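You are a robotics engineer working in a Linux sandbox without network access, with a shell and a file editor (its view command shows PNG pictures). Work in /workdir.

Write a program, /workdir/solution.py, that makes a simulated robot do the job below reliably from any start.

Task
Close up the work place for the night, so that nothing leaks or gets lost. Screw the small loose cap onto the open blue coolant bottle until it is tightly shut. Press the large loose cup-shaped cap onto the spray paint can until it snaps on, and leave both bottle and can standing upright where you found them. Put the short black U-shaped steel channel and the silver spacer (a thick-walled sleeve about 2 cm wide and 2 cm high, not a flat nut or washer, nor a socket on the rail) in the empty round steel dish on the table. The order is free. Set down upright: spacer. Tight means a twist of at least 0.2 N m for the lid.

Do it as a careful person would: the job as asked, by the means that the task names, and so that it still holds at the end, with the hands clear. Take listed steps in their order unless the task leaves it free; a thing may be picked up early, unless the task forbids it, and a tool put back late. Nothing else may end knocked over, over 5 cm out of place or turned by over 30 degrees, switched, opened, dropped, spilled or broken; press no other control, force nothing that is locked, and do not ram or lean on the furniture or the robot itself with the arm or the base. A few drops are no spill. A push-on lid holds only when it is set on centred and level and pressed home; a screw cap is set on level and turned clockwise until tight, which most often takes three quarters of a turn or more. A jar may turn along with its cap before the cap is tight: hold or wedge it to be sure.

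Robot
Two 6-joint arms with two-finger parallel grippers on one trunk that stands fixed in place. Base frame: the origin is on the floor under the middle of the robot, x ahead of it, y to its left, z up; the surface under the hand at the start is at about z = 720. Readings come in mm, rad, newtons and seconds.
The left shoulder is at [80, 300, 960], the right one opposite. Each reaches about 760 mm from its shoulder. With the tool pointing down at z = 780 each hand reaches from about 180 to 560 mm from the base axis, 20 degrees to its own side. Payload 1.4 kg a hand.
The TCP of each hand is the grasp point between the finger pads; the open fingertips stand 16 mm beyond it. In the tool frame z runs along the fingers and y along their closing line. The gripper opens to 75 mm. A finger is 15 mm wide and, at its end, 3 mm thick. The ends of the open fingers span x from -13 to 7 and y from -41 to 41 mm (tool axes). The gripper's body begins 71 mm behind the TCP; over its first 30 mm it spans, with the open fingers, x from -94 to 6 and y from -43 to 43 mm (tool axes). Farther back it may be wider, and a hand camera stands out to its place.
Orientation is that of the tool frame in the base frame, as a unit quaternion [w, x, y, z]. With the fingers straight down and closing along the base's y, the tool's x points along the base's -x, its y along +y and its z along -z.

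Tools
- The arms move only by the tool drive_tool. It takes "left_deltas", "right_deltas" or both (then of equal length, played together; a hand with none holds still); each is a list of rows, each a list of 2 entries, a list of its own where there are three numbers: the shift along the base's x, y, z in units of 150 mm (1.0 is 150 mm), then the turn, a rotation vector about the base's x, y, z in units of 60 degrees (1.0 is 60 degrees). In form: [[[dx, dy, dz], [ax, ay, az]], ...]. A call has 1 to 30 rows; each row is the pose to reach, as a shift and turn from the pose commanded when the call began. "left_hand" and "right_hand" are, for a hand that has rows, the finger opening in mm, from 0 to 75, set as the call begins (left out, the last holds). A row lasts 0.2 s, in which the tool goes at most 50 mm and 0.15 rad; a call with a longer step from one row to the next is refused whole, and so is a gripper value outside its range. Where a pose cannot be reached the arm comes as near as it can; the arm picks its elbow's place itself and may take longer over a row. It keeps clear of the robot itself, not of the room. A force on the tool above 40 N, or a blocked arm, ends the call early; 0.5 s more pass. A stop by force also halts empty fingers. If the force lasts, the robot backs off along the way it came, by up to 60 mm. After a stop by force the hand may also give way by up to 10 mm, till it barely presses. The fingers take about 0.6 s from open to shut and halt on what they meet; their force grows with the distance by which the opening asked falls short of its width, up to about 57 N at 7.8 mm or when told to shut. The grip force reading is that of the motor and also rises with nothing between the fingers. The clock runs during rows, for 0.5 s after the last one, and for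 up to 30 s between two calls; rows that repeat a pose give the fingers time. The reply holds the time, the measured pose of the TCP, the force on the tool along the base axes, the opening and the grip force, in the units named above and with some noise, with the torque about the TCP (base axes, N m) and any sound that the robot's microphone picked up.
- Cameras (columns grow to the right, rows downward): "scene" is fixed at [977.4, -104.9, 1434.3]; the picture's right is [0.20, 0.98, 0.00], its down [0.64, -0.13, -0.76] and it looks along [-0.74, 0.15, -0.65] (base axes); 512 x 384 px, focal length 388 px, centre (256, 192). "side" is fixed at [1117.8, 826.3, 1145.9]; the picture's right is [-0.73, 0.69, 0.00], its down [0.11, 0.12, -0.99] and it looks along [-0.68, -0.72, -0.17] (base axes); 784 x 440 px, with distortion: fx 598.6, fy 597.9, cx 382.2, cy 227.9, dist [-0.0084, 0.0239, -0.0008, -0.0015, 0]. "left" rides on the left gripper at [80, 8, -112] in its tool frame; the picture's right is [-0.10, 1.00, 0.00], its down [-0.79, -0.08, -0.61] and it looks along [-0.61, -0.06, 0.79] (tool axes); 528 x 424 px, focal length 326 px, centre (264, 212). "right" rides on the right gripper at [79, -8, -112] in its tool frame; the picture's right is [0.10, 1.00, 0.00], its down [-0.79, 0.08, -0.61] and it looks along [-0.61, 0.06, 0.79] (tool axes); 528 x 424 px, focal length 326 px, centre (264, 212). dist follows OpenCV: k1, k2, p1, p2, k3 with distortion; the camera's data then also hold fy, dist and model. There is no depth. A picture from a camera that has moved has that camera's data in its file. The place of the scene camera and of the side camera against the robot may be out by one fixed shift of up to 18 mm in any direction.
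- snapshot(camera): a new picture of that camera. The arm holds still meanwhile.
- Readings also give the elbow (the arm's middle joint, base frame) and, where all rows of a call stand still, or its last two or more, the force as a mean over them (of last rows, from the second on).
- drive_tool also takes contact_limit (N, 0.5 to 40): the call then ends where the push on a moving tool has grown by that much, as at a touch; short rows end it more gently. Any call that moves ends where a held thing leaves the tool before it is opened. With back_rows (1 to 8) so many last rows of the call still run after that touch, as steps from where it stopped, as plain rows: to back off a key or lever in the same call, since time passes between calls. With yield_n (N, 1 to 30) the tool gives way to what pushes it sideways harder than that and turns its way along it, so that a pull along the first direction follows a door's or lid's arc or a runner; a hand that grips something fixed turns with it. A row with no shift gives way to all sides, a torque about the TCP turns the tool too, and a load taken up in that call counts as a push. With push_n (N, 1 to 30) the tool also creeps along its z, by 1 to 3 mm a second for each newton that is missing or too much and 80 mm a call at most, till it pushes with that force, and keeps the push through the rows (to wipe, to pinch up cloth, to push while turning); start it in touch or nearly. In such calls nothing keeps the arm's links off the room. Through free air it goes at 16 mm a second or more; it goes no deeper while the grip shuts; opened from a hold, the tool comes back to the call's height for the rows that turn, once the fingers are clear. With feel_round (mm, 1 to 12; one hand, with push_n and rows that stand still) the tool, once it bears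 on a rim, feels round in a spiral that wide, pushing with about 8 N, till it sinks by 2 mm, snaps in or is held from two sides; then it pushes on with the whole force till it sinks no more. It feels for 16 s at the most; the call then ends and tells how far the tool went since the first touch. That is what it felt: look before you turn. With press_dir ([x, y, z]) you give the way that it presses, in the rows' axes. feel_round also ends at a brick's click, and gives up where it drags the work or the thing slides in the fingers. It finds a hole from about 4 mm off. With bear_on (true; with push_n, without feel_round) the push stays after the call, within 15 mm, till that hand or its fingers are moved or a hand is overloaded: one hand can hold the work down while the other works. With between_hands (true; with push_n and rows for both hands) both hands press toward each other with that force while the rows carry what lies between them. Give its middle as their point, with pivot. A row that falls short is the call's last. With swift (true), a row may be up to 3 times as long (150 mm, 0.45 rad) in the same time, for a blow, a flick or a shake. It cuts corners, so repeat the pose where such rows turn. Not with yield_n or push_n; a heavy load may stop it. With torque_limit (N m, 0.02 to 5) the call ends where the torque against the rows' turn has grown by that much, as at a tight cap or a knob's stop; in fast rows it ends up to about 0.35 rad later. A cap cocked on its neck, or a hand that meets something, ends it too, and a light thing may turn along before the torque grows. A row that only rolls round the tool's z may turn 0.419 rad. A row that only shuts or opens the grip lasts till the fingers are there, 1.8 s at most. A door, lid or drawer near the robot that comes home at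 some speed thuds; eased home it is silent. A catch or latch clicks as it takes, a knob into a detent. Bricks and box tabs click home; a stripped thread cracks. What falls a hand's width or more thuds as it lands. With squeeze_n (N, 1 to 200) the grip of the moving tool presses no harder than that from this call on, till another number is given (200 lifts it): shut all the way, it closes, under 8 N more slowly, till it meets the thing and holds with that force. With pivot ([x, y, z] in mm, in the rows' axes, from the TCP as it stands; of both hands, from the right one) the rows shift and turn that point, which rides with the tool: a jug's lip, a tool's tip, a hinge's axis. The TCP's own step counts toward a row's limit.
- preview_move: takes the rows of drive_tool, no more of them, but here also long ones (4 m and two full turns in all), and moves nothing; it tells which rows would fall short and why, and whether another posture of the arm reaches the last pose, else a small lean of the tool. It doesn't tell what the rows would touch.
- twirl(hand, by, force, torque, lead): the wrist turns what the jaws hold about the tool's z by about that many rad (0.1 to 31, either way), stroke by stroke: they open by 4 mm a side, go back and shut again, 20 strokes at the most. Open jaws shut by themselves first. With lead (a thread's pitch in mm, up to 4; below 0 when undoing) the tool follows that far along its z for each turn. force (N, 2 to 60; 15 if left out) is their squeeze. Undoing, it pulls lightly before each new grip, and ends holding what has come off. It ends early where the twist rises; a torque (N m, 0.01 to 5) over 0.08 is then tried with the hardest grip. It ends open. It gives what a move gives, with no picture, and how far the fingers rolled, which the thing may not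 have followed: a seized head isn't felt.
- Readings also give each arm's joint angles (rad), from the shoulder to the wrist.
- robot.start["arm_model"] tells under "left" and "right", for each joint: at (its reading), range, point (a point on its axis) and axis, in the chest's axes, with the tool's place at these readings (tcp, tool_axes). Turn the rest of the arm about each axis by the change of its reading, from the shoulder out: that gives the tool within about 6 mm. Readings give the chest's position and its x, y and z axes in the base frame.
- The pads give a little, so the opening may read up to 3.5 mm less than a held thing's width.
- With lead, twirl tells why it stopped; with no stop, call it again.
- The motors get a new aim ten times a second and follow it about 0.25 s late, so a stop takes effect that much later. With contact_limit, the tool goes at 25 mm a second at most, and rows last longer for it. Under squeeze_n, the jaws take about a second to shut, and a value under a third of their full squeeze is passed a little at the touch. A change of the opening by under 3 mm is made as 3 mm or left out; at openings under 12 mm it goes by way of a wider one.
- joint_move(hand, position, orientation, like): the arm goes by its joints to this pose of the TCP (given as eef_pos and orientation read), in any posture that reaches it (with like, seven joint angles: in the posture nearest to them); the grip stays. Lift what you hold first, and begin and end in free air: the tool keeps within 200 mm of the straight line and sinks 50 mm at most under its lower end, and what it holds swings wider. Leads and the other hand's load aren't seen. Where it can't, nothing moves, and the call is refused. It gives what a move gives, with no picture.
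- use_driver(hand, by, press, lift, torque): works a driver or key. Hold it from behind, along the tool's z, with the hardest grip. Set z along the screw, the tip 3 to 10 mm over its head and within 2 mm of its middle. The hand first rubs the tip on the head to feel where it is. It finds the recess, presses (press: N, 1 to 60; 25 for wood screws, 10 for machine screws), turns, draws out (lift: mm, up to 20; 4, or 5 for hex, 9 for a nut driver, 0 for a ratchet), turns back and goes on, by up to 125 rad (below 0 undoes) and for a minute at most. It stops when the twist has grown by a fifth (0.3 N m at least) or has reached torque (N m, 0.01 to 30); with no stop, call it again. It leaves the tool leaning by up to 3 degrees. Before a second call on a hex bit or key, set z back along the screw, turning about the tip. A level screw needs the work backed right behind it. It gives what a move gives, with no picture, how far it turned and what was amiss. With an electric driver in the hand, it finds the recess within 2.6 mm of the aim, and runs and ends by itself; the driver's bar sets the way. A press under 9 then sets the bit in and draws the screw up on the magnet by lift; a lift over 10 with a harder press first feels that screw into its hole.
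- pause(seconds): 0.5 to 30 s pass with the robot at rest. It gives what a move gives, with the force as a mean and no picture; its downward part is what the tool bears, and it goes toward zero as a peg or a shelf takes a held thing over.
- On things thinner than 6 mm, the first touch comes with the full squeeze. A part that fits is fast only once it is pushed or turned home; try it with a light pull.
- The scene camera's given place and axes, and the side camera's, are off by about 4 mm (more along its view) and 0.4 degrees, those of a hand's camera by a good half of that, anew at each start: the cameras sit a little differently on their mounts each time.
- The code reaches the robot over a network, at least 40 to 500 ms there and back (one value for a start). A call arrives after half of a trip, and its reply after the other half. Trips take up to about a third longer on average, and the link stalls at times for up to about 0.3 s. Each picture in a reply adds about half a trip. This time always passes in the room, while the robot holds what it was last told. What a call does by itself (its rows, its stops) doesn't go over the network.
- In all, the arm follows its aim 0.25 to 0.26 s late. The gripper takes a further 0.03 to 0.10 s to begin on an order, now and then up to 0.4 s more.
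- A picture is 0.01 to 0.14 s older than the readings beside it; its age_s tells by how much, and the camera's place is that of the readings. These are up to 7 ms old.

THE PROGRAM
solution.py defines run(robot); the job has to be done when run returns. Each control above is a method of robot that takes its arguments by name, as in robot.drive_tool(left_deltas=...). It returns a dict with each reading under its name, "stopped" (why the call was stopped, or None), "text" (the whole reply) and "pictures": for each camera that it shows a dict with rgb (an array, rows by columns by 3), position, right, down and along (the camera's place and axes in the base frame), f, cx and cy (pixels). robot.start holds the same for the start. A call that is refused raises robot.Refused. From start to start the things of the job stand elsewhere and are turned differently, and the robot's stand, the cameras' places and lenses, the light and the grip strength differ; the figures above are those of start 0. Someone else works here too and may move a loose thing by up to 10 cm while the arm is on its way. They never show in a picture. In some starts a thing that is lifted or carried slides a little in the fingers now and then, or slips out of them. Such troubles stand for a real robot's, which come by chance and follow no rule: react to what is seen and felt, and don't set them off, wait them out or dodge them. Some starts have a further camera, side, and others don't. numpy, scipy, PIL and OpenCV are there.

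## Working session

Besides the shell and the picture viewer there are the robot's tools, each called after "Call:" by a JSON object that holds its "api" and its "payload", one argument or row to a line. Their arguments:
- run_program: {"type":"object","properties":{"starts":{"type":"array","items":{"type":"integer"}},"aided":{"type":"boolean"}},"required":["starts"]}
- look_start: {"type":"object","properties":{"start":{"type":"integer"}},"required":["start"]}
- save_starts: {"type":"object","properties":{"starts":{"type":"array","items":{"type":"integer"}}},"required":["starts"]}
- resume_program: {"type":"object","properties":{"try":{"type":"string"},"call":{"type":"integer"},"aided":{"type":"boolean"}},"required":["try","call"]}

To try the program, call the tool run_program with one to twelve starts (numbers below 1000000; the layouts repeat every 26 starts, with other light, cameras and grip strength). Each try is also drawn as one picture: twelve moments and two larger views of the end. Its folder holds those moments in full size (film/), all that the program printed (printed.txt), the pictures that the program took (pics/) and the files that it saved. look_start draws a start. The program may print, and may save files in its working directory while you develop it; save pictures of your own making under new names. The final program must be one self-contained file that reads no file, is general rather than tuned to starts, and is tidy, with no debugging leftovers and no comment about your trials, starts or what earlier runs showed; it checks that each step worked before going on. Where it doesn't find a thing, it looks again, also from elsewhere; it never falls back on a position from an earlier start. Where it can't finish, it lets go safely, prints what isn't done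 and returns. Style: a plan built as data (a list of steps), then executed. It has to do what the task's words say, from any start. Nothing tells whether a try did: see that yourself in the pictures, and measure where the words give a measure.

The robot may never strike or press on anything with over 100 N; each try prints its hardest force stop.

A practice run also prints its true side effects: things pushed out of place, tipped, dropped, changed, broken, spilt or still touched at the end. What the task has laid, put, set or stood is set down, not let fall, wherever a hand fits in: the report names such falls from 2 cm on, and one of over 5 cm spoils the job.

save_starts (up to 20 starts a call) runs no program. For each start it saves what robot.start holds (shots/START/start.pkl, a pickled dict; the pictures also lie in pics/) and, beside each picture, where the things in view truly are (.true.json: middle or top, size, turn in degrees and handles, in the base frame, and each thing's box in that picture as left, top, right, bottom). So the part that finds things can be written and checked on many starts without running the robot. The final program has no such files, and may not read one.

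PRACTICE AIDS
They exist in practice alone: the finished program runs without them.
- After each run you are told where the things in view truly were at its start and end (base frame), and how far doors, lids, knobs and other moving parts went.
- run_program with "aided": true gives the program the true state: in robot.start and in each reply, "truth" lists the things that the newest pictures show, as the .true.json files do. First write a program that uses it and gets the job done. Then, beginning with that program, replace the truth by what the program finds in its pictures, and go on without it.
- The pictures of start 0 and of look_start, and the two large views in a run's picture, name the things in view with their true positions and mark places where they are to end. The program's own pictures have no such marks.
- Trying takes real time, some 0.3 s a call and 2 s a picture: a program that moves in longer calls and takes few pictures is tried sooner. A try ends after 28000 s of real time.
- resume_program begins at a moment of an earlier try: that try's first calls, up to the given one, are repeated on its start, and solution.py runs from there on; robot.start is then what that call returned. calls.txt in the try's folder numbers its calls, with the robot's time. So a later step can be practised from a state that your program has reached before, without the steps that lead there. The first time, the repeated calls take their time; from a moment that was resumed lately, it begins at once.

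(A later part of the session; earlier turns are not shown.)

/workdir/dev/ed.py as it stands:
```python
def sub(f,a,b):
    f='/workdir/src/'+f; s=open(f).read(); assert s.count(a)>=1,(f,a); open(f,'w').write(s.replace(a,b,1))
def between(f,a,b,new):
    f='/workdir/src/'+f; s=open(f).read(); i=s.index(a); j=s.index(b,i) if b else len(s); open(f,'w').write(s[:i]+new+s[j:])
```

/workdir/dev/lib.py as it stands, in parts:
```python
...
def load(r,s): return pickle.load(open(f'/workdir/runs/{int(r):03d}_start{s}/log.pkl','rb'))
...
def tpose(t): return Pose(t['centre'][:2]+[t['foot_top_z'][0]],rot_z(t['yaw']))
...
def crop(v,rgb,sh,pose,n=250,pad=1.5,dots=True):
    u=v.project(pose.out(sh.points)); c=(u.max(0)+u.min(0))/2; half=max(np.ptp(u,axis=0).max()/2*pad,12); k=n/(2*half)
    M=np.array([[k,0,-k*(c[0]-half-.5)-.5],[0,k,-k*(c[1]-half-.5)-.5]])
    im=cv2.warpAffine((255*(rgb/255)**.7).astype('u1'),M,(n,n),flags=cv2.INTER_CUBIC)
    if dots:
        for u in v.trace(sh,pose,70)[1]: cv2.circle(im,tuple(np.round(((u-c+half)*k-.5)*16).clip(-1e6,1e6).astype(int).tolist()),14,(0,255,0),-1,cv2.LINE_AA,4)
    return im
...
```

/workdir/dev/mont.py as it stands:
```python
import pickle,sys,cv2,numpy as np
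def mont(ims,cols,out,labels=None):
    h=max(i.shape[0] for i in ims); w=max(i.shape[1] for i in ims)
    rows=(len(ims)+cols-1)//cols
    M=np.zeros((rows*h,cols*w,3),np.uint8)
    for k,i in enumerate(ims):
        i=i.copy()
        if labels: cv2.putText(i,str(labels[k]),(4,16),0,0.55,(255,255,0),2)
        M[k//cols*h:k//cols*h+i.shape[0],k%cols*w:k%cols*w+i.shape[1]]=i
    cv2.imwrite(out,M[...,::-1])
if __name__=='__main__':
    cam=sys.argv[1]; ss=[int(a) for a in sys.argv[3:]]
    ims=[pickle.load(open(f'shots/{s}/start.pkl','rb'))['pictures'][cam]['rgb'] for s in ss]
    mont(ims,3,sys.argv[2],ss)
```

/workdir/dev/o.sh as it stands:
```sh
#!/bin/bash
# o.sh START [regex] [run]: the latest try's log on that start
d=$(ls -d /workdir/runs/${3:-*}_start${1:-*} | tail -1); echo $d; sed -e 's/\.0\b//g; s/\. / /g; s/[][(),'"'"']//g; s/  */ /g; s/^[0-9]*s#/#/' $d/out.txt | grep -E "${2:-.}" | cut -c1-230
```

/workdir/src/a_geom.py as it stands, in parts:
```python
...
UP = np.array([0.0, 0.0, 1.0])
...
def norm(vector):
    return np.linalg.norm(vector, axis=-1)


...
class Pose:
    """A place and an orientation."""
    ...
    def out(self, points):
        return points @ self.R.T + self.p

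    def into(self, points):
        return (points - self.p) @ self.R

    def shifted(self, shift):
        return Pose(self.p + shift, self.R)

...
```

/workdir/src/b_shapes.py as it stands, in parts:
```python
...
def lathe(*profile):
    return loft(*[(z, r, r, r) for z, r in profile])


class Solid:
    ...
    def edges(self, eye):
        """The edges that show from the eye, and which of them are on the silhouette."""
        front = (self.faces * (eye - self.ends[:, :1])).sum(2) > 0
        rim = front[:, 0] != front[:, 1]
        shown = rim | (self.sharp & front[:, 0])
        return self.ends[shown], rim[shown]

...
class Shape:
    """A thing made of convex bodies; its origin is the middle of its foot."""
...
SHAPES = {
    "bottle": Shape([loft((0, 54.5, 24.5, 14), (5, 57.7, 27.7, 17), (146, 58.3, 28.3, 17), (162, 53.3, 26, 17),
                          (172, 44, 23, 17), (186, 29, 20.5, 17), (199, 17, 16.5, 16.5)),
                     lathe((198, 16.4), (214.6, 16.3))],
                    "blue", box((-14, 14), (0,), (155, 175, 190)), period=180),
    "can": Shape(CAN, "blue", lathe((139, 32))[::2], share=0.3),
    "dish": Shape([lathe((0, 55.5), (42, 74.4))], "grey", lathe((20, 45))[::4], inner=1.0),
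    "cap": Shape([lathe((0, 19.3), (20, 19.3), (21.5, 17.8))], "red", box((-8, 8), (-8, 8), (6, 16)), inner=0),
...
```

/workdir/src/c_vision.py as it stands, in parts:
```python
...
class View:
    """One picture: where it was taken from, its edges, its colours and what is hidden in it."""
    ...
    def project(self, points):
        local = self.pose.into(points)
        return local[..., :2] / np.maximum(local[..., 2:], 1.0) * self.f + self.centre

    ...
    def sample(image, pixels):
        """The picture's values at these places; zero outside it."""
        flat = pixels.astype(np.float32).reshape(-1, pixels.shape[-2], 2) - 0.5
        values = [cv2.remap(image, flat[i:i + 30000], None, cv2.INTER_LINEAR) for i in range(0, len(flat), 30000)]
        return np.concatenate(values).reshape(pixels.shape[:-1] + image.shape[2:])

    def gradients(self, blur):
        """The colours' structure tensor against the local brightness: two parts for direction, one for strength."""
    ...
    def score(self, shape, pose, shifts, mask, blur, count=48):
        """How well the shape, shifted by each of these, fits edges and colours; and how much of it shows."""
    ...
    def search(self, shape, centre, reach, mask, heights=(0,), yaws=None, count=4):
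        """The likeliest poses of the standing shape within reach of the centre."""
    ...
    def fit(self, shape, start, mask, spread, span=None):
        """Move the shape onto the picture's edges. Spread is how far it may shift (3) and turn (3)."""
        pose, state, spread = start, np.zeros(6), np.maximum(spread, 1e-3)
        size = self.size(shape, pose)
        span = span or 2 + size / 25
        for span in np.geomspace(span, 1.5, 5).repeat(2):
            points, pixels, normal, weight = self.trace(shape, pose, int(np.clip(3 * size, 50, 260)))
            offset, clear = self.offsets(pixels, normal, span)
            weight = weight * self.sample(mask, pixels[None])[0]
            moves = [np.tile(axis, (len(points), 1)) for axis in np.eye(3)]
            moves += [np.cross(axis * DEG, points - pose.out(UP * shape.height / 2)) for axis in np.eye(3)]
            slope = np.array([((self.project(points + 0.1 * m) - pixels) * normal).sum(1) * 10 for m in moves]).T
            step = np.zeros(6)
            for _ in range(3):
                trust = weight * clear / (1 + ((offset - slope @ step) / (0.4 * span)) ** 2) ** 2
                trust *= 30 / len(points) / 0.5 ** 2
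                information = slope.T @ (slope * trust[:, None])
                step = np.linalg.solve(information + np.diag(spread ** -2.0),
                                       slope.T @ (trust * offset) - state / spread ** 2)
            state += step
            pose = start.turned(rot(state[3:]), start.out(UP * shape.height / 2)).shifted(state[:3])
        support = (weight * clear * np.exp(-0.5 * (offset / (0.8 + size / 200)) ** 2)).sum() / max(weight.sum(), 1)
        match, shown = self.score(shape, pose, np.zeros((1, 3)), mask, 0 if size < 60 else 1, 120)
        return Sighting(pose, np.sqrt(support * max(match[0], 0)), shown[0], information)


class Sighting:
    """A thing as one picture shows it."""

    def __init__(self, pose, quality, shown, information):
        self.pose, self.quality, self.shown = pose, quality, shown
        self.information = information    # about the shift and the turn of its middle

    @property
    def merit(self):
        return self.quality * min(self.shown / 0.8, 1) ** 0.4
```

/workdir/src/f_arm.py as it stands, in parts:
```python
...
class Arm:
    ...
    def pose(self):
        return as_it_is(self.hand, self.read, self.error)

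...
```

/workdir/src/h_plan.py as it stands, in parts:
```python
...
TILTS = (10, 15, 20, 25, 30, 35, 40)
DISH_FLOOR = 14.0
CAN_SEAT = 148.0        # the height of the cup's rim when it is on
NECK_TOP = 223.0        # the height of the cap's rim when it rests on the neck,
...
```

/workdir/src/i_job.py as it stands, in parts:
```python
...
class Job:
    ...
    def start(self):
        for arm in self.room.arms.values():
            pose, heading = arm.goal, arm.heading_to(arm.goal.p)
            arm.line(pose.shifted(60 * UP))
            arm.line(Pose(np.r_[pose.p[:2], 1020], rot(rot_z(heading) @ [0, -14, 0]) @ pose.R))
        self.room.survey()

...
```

```bash
cd /workdir; cat dev/lib.py dev/base.py; ls runs | tail -20; dev/o.sh 4 . 027 | head -40
```

```text
import glob,pickle,sys,time
import numpy as np
for _f in sorted(glob.glob('/workdir/src/[a-y]_*.py')): exec(compile(open(_f).read(),_f,'exec'))
sys.path.insert(0,'/workdir/dev')
from mont import mont
from base import things
np.set_printoptions(precision=1,suppress=True,linewidth=200)
def load(r,s): return pickle.load(open(f'/workdir/runs/{int(r):03d}_start{s}/log.pkl','rb'))
def rpose(h,r):
    w,x,y,z=r[h+'_orientation']; return Pose(r[h+'_eef_pos'],Rotation.from_quat([x,y,z,w]).as_matrix())
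def tpose(t): return Pose(t['centre'][:2]+[t['foot_top_z'][0]],rot_z(t['yaw']))
def drawfit(v,rgb,items,k=2):
    im=cv2.resize((255*(rgb/255)**.7).astype('u1'),None,fx=k,fy=k,interpolation=cv2.INTER_CUBIC)
    for sh,pose,col in items:
        for u in v.trace(sh,pose,70)[1]: cv2.circle(im,tuple(np.round((u*k-.5)*16).clip(-1e6,1e6).astype(int).tolist()),12,col,-1,cv2.LINE_AA,4)
    return im
def crop(v,rgb,sh,pose,n=250,pad=1.5,dots=True):
    u=v.project(pose.out(sh.points)); c=(u.max(0)+u.min(0))/2; half=max(np.ptp(u,axis=0).max()/2*pad,12); k=n/(2*half)
    M=np.array([[k,0,-k*(c[0]-half-.5)-.5],[0,k,-k*(c[1]-half-.5)-.5]])
    im=cv2.warpAffine((255*(rgb/255)**.7).astype('u1'),M,(n,n),flags=cv2.INTER_CUBIC)
    if dots:
        for u in v.trace(sh,pose,70)[1]: cv2.circle(im,tuple(np.round(((u-c+half)*k-.5)*16).clip(-1e6,1e6).astype(int).tolist()),14,(0,255,0),-1,cv2.LINE_AA,4)
    return im
def alltruth(L):
    th={}
    for e in L: th.update(things(e['truth'] or []))
    return th
S16=(0,1,2,3,4,5,6,7,8,9,11,12)
import numpy as np, pickle, time
from scipy.spatial.transform import Rotation as Ro
np.set_printoptions(precision=2,suppress=True,linewidth=200)
R0=np.diag([-1.,1,-1]); SIDE={'left':1,'right':-1}
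def rx(a): c,s=np.cos(a),np.sin(a); return np.array([[1,0,0],[0,c,-s],[0,s,c]])
def ry(a): c,s=np.cos(a),np.sin(a); return np.array([[c,0,s],[0,1,0],[-s,0,c]])
def rz(a): c,s=np.cos(a),np.sin(a); return np.array([[c,-s,0],[s,c,0],[0,0,1]])
D=np.pi/180
LO=np.array([-2.58,-1.535,0.035,-1.535,-1.535,-2.059]); HI=np.array([2.58,2.059,3.054,1.535,1.535,2.059])
FA=np.arctan2(60,245); L1=264; L2=np.hypot(60,245)
def fk(h,q):
    th,a,b,c,ps,ro=q
    Rz=rz(th); al=FA-(a+b-np.pi/2); ph=a+b+c-np.pi
    j5=np.array([20+L1*np.sin(a)+L2*np.cos(al),0,L1*np.cos(a)+L2*np.sin(al)])
    W=Rz@(j5+ry(ph)@[0,0,-74])+[60,300*SIDE[h],960]
    R=Rz@ry(ph)@rx(ps)@rz(ro)@R0
    return W+R@[44,0,166.3],R
def ik(h,p,R):
    W=np.asarray(p,float)-R@[44,0,166.3]-[60,300*SIDE[h],960]
    th=np.arctan2(W[1],W[0]); M=rz(-th)@R@R0
    ps=-np.arcsin(np.clip(M[1,2],-1,1)); ph=np.arctan2(M[0,2],M[2,2]); ro=np.arctan2(M[1,0],M[1,1])
    x=np.hypot(W[0],W[1])-20+74*np.sin(ph); z=W[2]+74*np.cos(ph)
    d=np.hypot(x,z)
    if d>L1+L2-0.5 or d<60: return None
    a=np.arctan2(x,z)-np.arccos((L1**2+d*d-L2**2)/(2*L1*d))
    al=np.arctan2(z-L1*np.cos(a),x-L1*np.sin(a)); b=FA-al+np.pi/2-a
    return np.array([th,a,b,ph+np.pi-a-b,ps,ro])
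def ok(q,m=0.04): return q is not None and (q>LO+m).all() and (q<HI-m).all()
def joints(h,r):
    q=r[h+'_joint angles']; s=SIDE[h]
    return np.array([-s*q[0],q[1],q[3],q[4],s*(q[5]-np.pi/2),s*q[6]])
def pose(h,r):
    w,x,y,z=r[h+'_orientation']
    return np.array(r[h+'_eef_pos']),Ro.from_quat([x,y,z,w]).as_matrix()
def ori(az,tilt,roll=0): return rz(az*D)@ry(-tilt*D)@rz(roll*D)@R0
def rv(R): return Ro.from_matrix(R).as_rotvec()
def rm(v): return Ro.from_rotvec(v).as_matrix()
class Bot:
    def __init__(s,robot):
        s.robot=robot; s.r=robot.start; s.log=[]; s.trace=[]
        s.cmd={h:pose(h,s.r) for h in SIDE}
    def pose(s,h): return pose(h,s.r)
    def rows(s,h,poses,**kw):
        for i in range(0,len(poses),30):
            p0,R0_=s.cmd[h]; part=poses[i:i+30]
            rows=[[((p-p0)/150).tolist(),(rv(R@R0_.T)/(60*D)).tolist()] for p,R in part]
            s.r=s.robot.drive_tool(**{h+'_deltas':rows},**kw); s.cmd[h]=part[-1]
            if s.r['stopped']: print('STOP',s.r['stopped']); s.cmd[h]=s.pose(h); break
        s.trace.append((h,ik(h,*s.cmd[h]),joints(h,s.r),s.r[h+'_wrist_force'],s.r[h+'_torque'],s.r['stopped']))
        if 'heard' in s.r['text']: print([l for l in s.r['text'].split('\n') if 'heard' in l])
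        return s.r
    def line(s,h,p,R=None,step=35,**kw):
        p0,Ra=s.cmd[h]; R=Ra if R is None else R; p=np.array(p,float); w=rv(R@Ra.T)
        n=int(max(np.linalg.norm(p-p0)/step,np.linalg.norm(w)/0.12))+1
        return s.rows(h,[(p0+(p-p0)*k/n,rm(w*k/n)@Ra) for k in range(1,n+1)],**kw)
    def jmove(s,h,p,R,**kw):
        qa=ik(h,*s.cmd[h]); qb=ik(h,p,R)
        if not ok(qb,0.0): print('unreachable',h,p,qb); return None
        n=int(np.abs(qb-qa).max()/0.05)+1
        return s.rows(h,[fk(h,qa+(qb-qa)*k/n) for k in range(1,n+1)],**kw)
    def hand(s,h,w,n=2,**kw): return s.rows(h,[s.cmd[h]]*n,**{h+'_hand':w},**kw)
    def snap(s,c,tag=''):
        r=s.robot.snapshot(camera=c)
        s.log.append(dict(tag=tag,cam=c,pic=r['pictures'][c],truth=r.get('truth'),r={k:v for k,v in s.r.items() if k not in('pictures','truth')}))
        return r
    def save(s): pickle.dump(s.log,open('log.pkl','wb')); pickle.dump(s.trace,open('trace.pkl','wb'))
    def show(s,h,tag=''):
        p,R=s.pose(h); r=s.r
        print(tag,'t',r['time'],'p',p,'dp',p-s.cmd[h][0],'dR',rv(R@s.cmd[h][1].T)/D,'F',r[h+'_wrist_force'],'T',r[h+'_torque'],'w',r[h+'_width'],r[h+'_grasp_force'])
    def extra(s):
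        print('   |',[l for l in s.r['text'].split('\n') if not l.startswith(('left_','right_','chest','time','left joints','right joints'))])
def things(truth):
    th={}
    for t in truth:
        n=t['name']
        if n=='lid': n='cap' if min(t['size'][:2])<55 else 'cup'
        n={'coolant bottle':'bottle','spray can':'can','steel channel':'channel','steel spacer':'spacer','steel parts dish':'dish','dish':'goal'}.get(n,n)
        th[n]=t
    return th
BAND=np.array([.4,1.1,-1.0,.7,.5,.45])*D
def settle(b,h,p=None,R=None,sync=True,amp=1.0,**kw):
    p=b.cmd[h][0] if p is None else np.array(p,float); R=b.cmd[h][1] if R is None else R
    if np.linalg.norm(p-b.cmd[h][0])>20 or np.linalg.norm(rv(R@b.cmd[h][1].T))>.08: b.line(h,p,R)
    q=ik(h,p,R)
    b.rows(h,[fk(h,q+a*amp*BAND) for a in (0,1.1,1.1,-1,-1,.8,.8,-.65,-.65,.5,.5,-.35,-.35,.2,0)],**kw)
    if sync: b.cmd[h]=b.pose(h)
def T(b,*ns):
    th=things(b.r['truth'])
    print('     ',*[(n,th[n]['centre'],'yaw',th[n]['yaw'],'tilt',th[n]['tilt']) for n in ns if n in th])
    return th
import sys
def quiet(): sys.stdout=open('out.txt','w',buffering=1)
def jac(h,q):
    p,R=fk(h,q); J=np.zeros((6,6))
    for j in range(6):
        d=np.zeros(6); d[j]=1e-5; p2,R2=fk(h,q+d); J[:,j]=np.r_[(p2-p)/1000,rv(R2@R.T)]/1e-5
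    return J
016_start9
017_start0
018_start0
019_start0
020_start0
021_start0
022_start0
023_start0
024_start0
025_start0
025_start1
025_start6
025_start7
026_start7
027_start0
027_start2
027_start3
027_start4
027_start6
027_start7
/workdir/runs/027_start4
#17 survey -3.4 2.8 2.8 0.1 2.6 3.5 -1.6 0.5 1.6 0.5 -2.1 1.1 bottle460 260 can 405 -212 cap539 201 channel373 -78 cup 520 -220 dish541 -35 spacer482 145
#21 7 look l channel 374.5 -92 721.2 y57 q0.64 s1.00 T375 -77 720 y57 t0
#23 8 look l channel 376.1 -92.1 724.3 y59 q0.69 s1.00 T375 -77 720 y57 t0
#25 at channel left h-34 t25 l0 o72 0.2 -0.7 2.5 T375 -77 720 y57 t0
#29 9 load channel pinch -0.4 -8.5 16.3 tilt25 q0.84 w47.6 363.3 -78.6 752.5 T366 -70 742 y56 t2
#32 10 load channel pinch -0.4 -8.9 16 tilt24.9 q0.77 w47.6 555.3 -44.5 794.3 T554 -37 780 y55 t10
#32 10 look l dish 541.3 -51.6 721.8 y-0 q0.62 s0.36 T543 -35 720 y120 t0
#34 11 load channel pinch -0.5 -8.6 15.7 tilt26.5 q0.61 w47.6 557.7 -60.2 749 T559 -49 734 y55 t10
#36 touch 15 T565 -55 734 y55 t13
#36 release T565 -55 734 y55 t13
#39 let go channelT566 -56 734 y55 t0
#40 12 look l channel FAILED 545.6 -53.5 734.4 y56 q0.53 s0.60 T566 -56 734 y55 t0
Not done: put the channel in the dish the channel does not stand in the dish.
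Not done: put the channel in the dish there is no way to take the channel and go on with it.
#59 13 look l spacer 484.1 144 723.8 y-0 q0.78 s1.00 T483 145 720 y60 t0
#63 14 look l spacer 480.4 141 728.2 y0 q0.73 s1.00 T483 145 720 y60 t0
#64 at spacer left h25 t25 l11 o50 0.9 -0.1 1.4 T483 145 720 y60 t0
#68 15 load spacer pinch 0 0 22.8 tilt24 q0.82 w18.6 476.9 146.9 760.3 T477 149 750 y62 t12
#71 16 load spacer pinch 1.3 0.5 21.6 tilt25.2 q0.74 w18.6 531.3 -25 806 T534 -16 797 y2 t2
#71 16 look l dish 543.4 -44.8 724.2 y0 q0.84 s0.66 T543 -35 720 y120 t0
#73 17 load spacer pinch 0.6 0.4 23.4 tilt24.4 q0.90 w18.4 531.7 -21.6 749.8 T533 -13 741 y1 t1
#75 touch 3.8 T535 -14 734 y1 t1
#75 release T535 -14 734 y1 t1
#78 let go spacerT535 -14 734 y1 t0
#79 18 look l spacer 533.7 -23.3 743.6 y-0 q0.81 s1.00 T535 -14 734 y1 t0
#84 19 look r cup 519.9 -218.5 723.6 y-0 q0.79 s1.00 T 520 -220 720 y-90 t0
#86 20 look r cup 520.2 -219.6 722.8 y-0 q0.75 s1.00 T 520 -220 720 y-90 t0
#87 at cup right h-50 t10 l0 o75 0.6 0.2 -1.6 T 520 -220 720 y-90 t0
#91 21 load cup pinch 0.4 -0.6 36.9 tilt9.3 q0.79 w64.9 516.4 -220.5 755 T 516 -220 751 y-90 t1
#94 22 load cup pinch -0.6 0.1 37.4 tilt9.9 q0.76 w64.6 409.3 -214.4 943.7 T 412 -214 941 y-24 t0
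#94 22 look r can 402.4 -211.8 719 y0 q0.77 s0.65 T 407 -211 720 y-79 t0
#99 | heard: snap
#99 press 16 1.9 -0.7 -1.2 -1.9 0.1 13.7 T 407 -211 866 y-24 t1
#100 press 21 1.7 0 -0.7 -2.5 -1.5 17.8 T 407 -211 867 y-24 t0
#101 press 0 2.4 0.3 2.4 -2.8 -0.5 -0.4 T 407 -211 867 y-24 t0
#101 release T 407 -211 867 y-24 t0
#104 let go cupT 407 -211 867 y-24 t0
#105 spot 459.7 259.5 720 71 stay
#110 23 look l cap 536.4 196.1 727.3 y0 q0.90 s1.00 T540 200 720 y-90 t0
```

```bash
cd /workdir; cat > dev/t1.py <<'E'
import sys; sys.path.insert(0,'/workdir/dev')
from lib import *
ims=[]
for r,s in ((27,4),(27,0),(27,6),(27,7)):
    L=load(r,s); n=0
    for i,e in enumerate(L):
        v=View(e['pic']); v.pose=Pose(*e['pose'])
        if 'dish' not in e['truth'] or e['cam']=='scene': continue
        P=tpose(e['truth']['dish'])
        u=v.project(P.p)
        if 60<u[0]<470 and 40<u[1]<300 and v.pose.into(P.p)[2]>0 and n<3:
            n+=1
            ims.append(crop(v,e['pic']['rgb'],SHAPES['dish'],P,n=300,pad=1.25,dots=False))
mont(ims,4,'/workdir/v/a.png',['']*len(ims))
print(len(ims))
E
python dev/t1.py
```

```text
12
```

View /workdir/v/a.png

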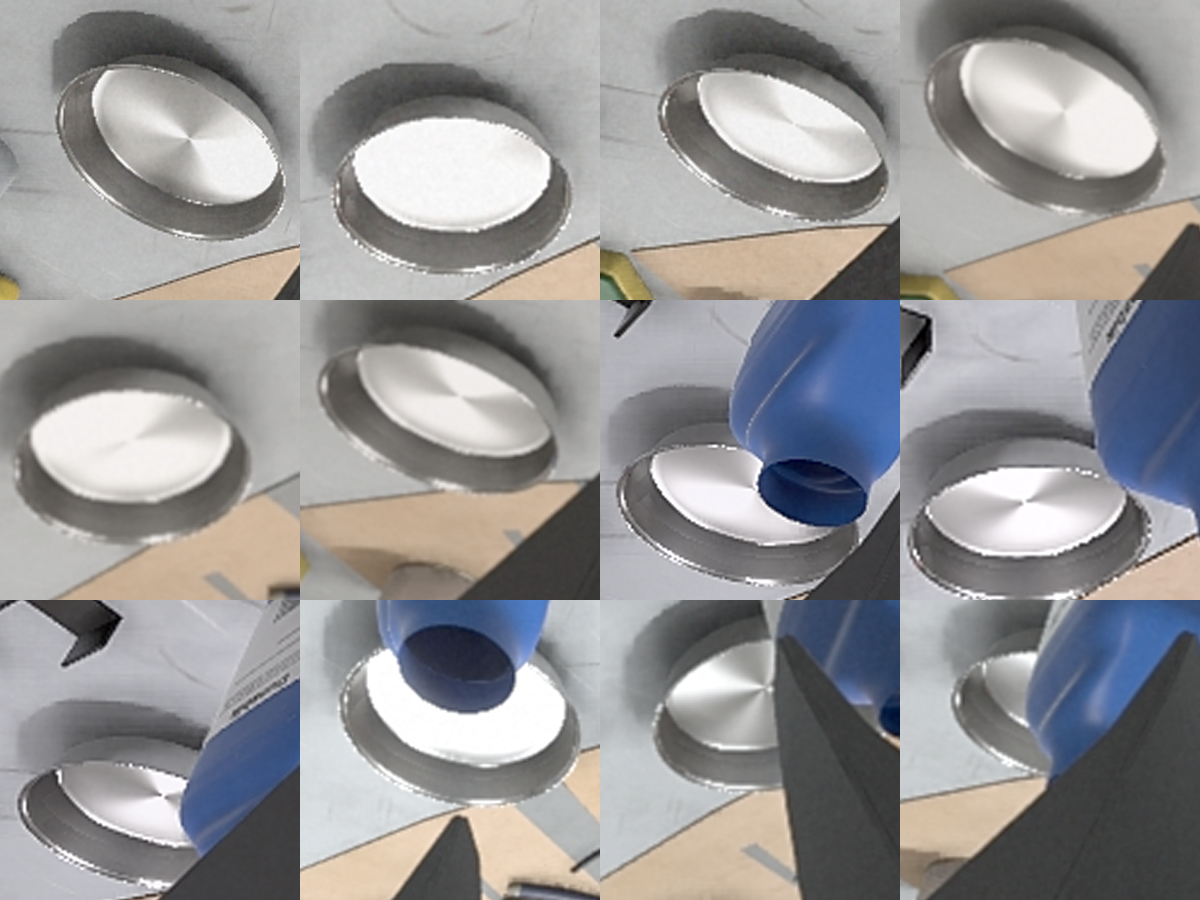

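```bash
cd /workdir; python - <<'E'
import sys; sys.path.insert(0,'dev')
from ed import *
sub('b_shapes.py','''CAN = [''','''class Bowl(Shape):
    """An open dish; the edge of its floor shows as far as the wall does not hide it."""

    def __init__(self, floor, *arguments, **options):
        super().__init__(*arguments, **options)
        self.floor = floor

    def outline(self, eye, count):
        angle = np.linspace(0, 2 * np.pi, count // 2, endpoint=False)
        along = np.c_[-np.sin(angle), np.cos(angle), 0 * angle]
        ring = np.cross(along, UP) * self.floor[1] + UP * self.floor[0]
        mouth = ring + (eye - ring) * (self.height - self.floor[0]) / (eye[2] - self.floor[0])
        shown = norm(mouth[:, :2]) < self.radius - 4
        inside = ring[shown], along[shown], np.full(shown.sum(), 1.5)
        return tuple(np.concatenate(pair) for pair in zip(super().outline(eye, count), inside))


DISH_FLOOR = 14.0
CAN = [''')
sub('b_shapes.py','''Shape([lathe((0, 55.5), (42, 74.4))]''','''Bowl((DISH_FLOOR, 60.0), [lathe((0, 55.5), (42, 74.4))]''')
sub('h_plan.py','DISH_FLOOR = 14.0\n','')
sub('c_vision.py','''        """Move the shape onto the picture's edges. Spread is how far it may shift (3) and turn (3)."""
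        pose, state, spread = start, np.zeros(6), np.maximum(spread, 1e-3)
''','''        """Move the shape onto the picture's edges. Spread is how far it may shift and turn, in its own axes."""
        pose, state, axes = start, np.zeros(6), np.kron(np.eye(2), start.R)
        prior = axes @ np.diag(np.maximum(spread, 1e-3) ** -2.0) @ axes.T
''')
sub('c_vision.py','''np.linalg.solve(information + np.diag(spread ** -2.0),
                                       slope.T @ (trust * offset) - state / spread ** 2)''','''np.linalg.solve(information + prior, slope.T @ (trust * offset) - prior @ state)''')
sub('c_vision.py','''

class Sighting:''','''
    def slide(self, shape, pose, shifts, mask, spread, blur=2):
        """Fit the shape, beginning at the best of these shifts."""
        match = self.score(shape, pose, shifts, mask, blur, 96)[0]
        return self.fit(shape, pose.shifted(shifts[match.argmax()]), mask, spread)


class Sighting:''')
E
cat > dev/t1.py <<'E'
import sys; sys.path.insert(0,'/workdir/dev')
from lib import *
old=Shape([lathe((0, 55.5), (42, 74.4))], "grey", lathe((20, 45))[::4], inner=1.0)
res=[]
for r,s in ((27,4),(27,0),(27,6),(27,7),(27,2),(27,3),(25,1)):
    L=load(r,s); n=0
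    for i,e in enumerate(L):
        v=View(e['pic']); v.pose=Pose(*e['pose'])
        if 'dish' not in e['truth'] or e['cam']=='scene': continue
        P=tpose(e['truth']['dish'])
        u=v.project(P.p)
        if 80<u[0]<450 and 60<u[1]<300 and v.pose.into(P.p)[2]>0:
            c=v.search(old,P.p,25,v.open,count=1)
            if not c: continue
            f=v.fit(old,c[0],v.open,[25,25,10,3,3,0])
            if f.quality<0.75: continue
            # floor ring: fit z and r
            best=[]
            for z in np.arange(6,20,1.):
              for R in np.arange(54,66,.5):
                a=np.linspace(0,2*np.pi,90,endpoint=False); al=np.c_[-np.sin(a),np.cos(a),0*a]; ring=np.cross(al,UP)*R+UP*z
                eye=f.pose.into(v.pose.p); mouth=ring+(eye-ring)*(42-z)/(eye[2]-z); k=norm(mouth[:,:2])<70
                px=v.project(f.pose.out(ring[k]))
                best.append((np.sqrt(v.sample(v.gradients(0),px[None])[0][:,2]).mean(),z,R))
            print(r,s,i,round(f.quality,2),np.round(max(best),2).tolist())
E
python dev/t1.py; dev/o.sh 3 'free|at |Not' 027;  dev/o.sh 2 . 027 | head -12
```

```text
27 4 0 0.8 [0.28, 13.0, 63.0]
27 4 1 0.77 [0.24, 17.0, 62.5]
27 4 3 0.81 [0.17, 18.0, 61.0]
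27 4 16 0.77 [0.22, 16.0, 65.5]
27 4 18 0.78 [0.17, 8.0, 63.5]
27 4 35 0.83 [0.33, 14.0, 63.0]
27 4 36 0.75 [0.25, 16.0, 60.5]
27 4 40 0.75 [0.46, 12.0, 64.0]
27 4 42 0.78 [0.25, 13.0, 63.0]
27 0 0 0.77 [0.24, 12.0, 64.0]
27 6 3 0.8 [0.24, 14.0, 63.5]
27 6 28 0.77 [0.25, 14.0, 61.0]
27 7 3 0.78 [0.26, 9.0, 65.0]
27 7 12 0.77 [0.31, 12.0, 63.5]
27 7 23 0.8 [0.23, 14.0, 63.0]
27 7 24 0.78 [0.15, 18.0, 65.0]
27 2 0 0.78 [0.12, 19.0, 65.0]
27 2 1 0.77 [0.31, 11.0, 64.5]
27 2 3 0.86 [0.32, 13.0, 63.0]
27 3 0 0.76 [0.31, 12.0, 64.0]
25 1 0 0.78 [0.18, 13.0, 62.0]
25 1 12 0.76 [0.19, 12.0, 63.0]
25 1 17 0.76 [0.23, 11.0, 63.5]
25 1 18 0.76 [0.22, 12.0, 63.0]
25 1 20 0.77 [0.3, 13.0, 63.0]
/workdir/runs/027_start3
#31 at channel left h-70 t40 l19 o72 -0.3 -1.3 3.8 T 550 -139 720 y6 t0
#57 at spacer left h-28 t30 l0 o50 1.6 -0.1 -0.2 T397 121 720 y21 t0
#82 at cup right h54 t20 l0 o75 -0.4 0.4 0.1 T 570 -220 720 y-90 t0
#112 at cap left h-55 t20 l0 o68 -0.3 0.5 -2.4 T590 200 720 y-90 t0
Not done: screw the cap onto the bottle the left arm has no free way.
/workdir/runs/027_start2
#1 | left hand out of reach approached as far as the arm can: row 4 row 4: joint 4 at its end 1 is at the shoulder; short by 16 mm and 0 rad
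#17 survey 2.5 -1.4 -1.6 3.1 -2.6 4 2.5 -3.1 3.7 -0.7 1.5 3 bottle386 259 can 404 -243 cap538 249 channel344 71 cup 518 -172 dish499 6 spacer448 170
#22 7 look l channel 347.4 73.4 719.5 y90 q0.84 s1.00 T345 73 720 y-90 t0
#25 8 look l channel 347.6 73.9 719.7 y91 q0.85 s1.00 T345 73 720 y-90 t0
#26 at channel left h-0 t20 l0 o72 -0.5 1.4 -0.6 T345 73 720 y-90 t0
#30 9 load channel pinch -0.2 -1.7 19.3 tilt19.9 q0.80 w47.5 341.4 77.8 752.7 T340 78 751 y-90 t1
#32 | stopped in row 9 left hand: the held thing left the tool; the commanded pose is now the measured one
Not done: put the channel in the dish the left arm stopped in row 9 left hand: the held thing left the tool; the commanded pose is now the measured one.
#32 end; cpu 28
```

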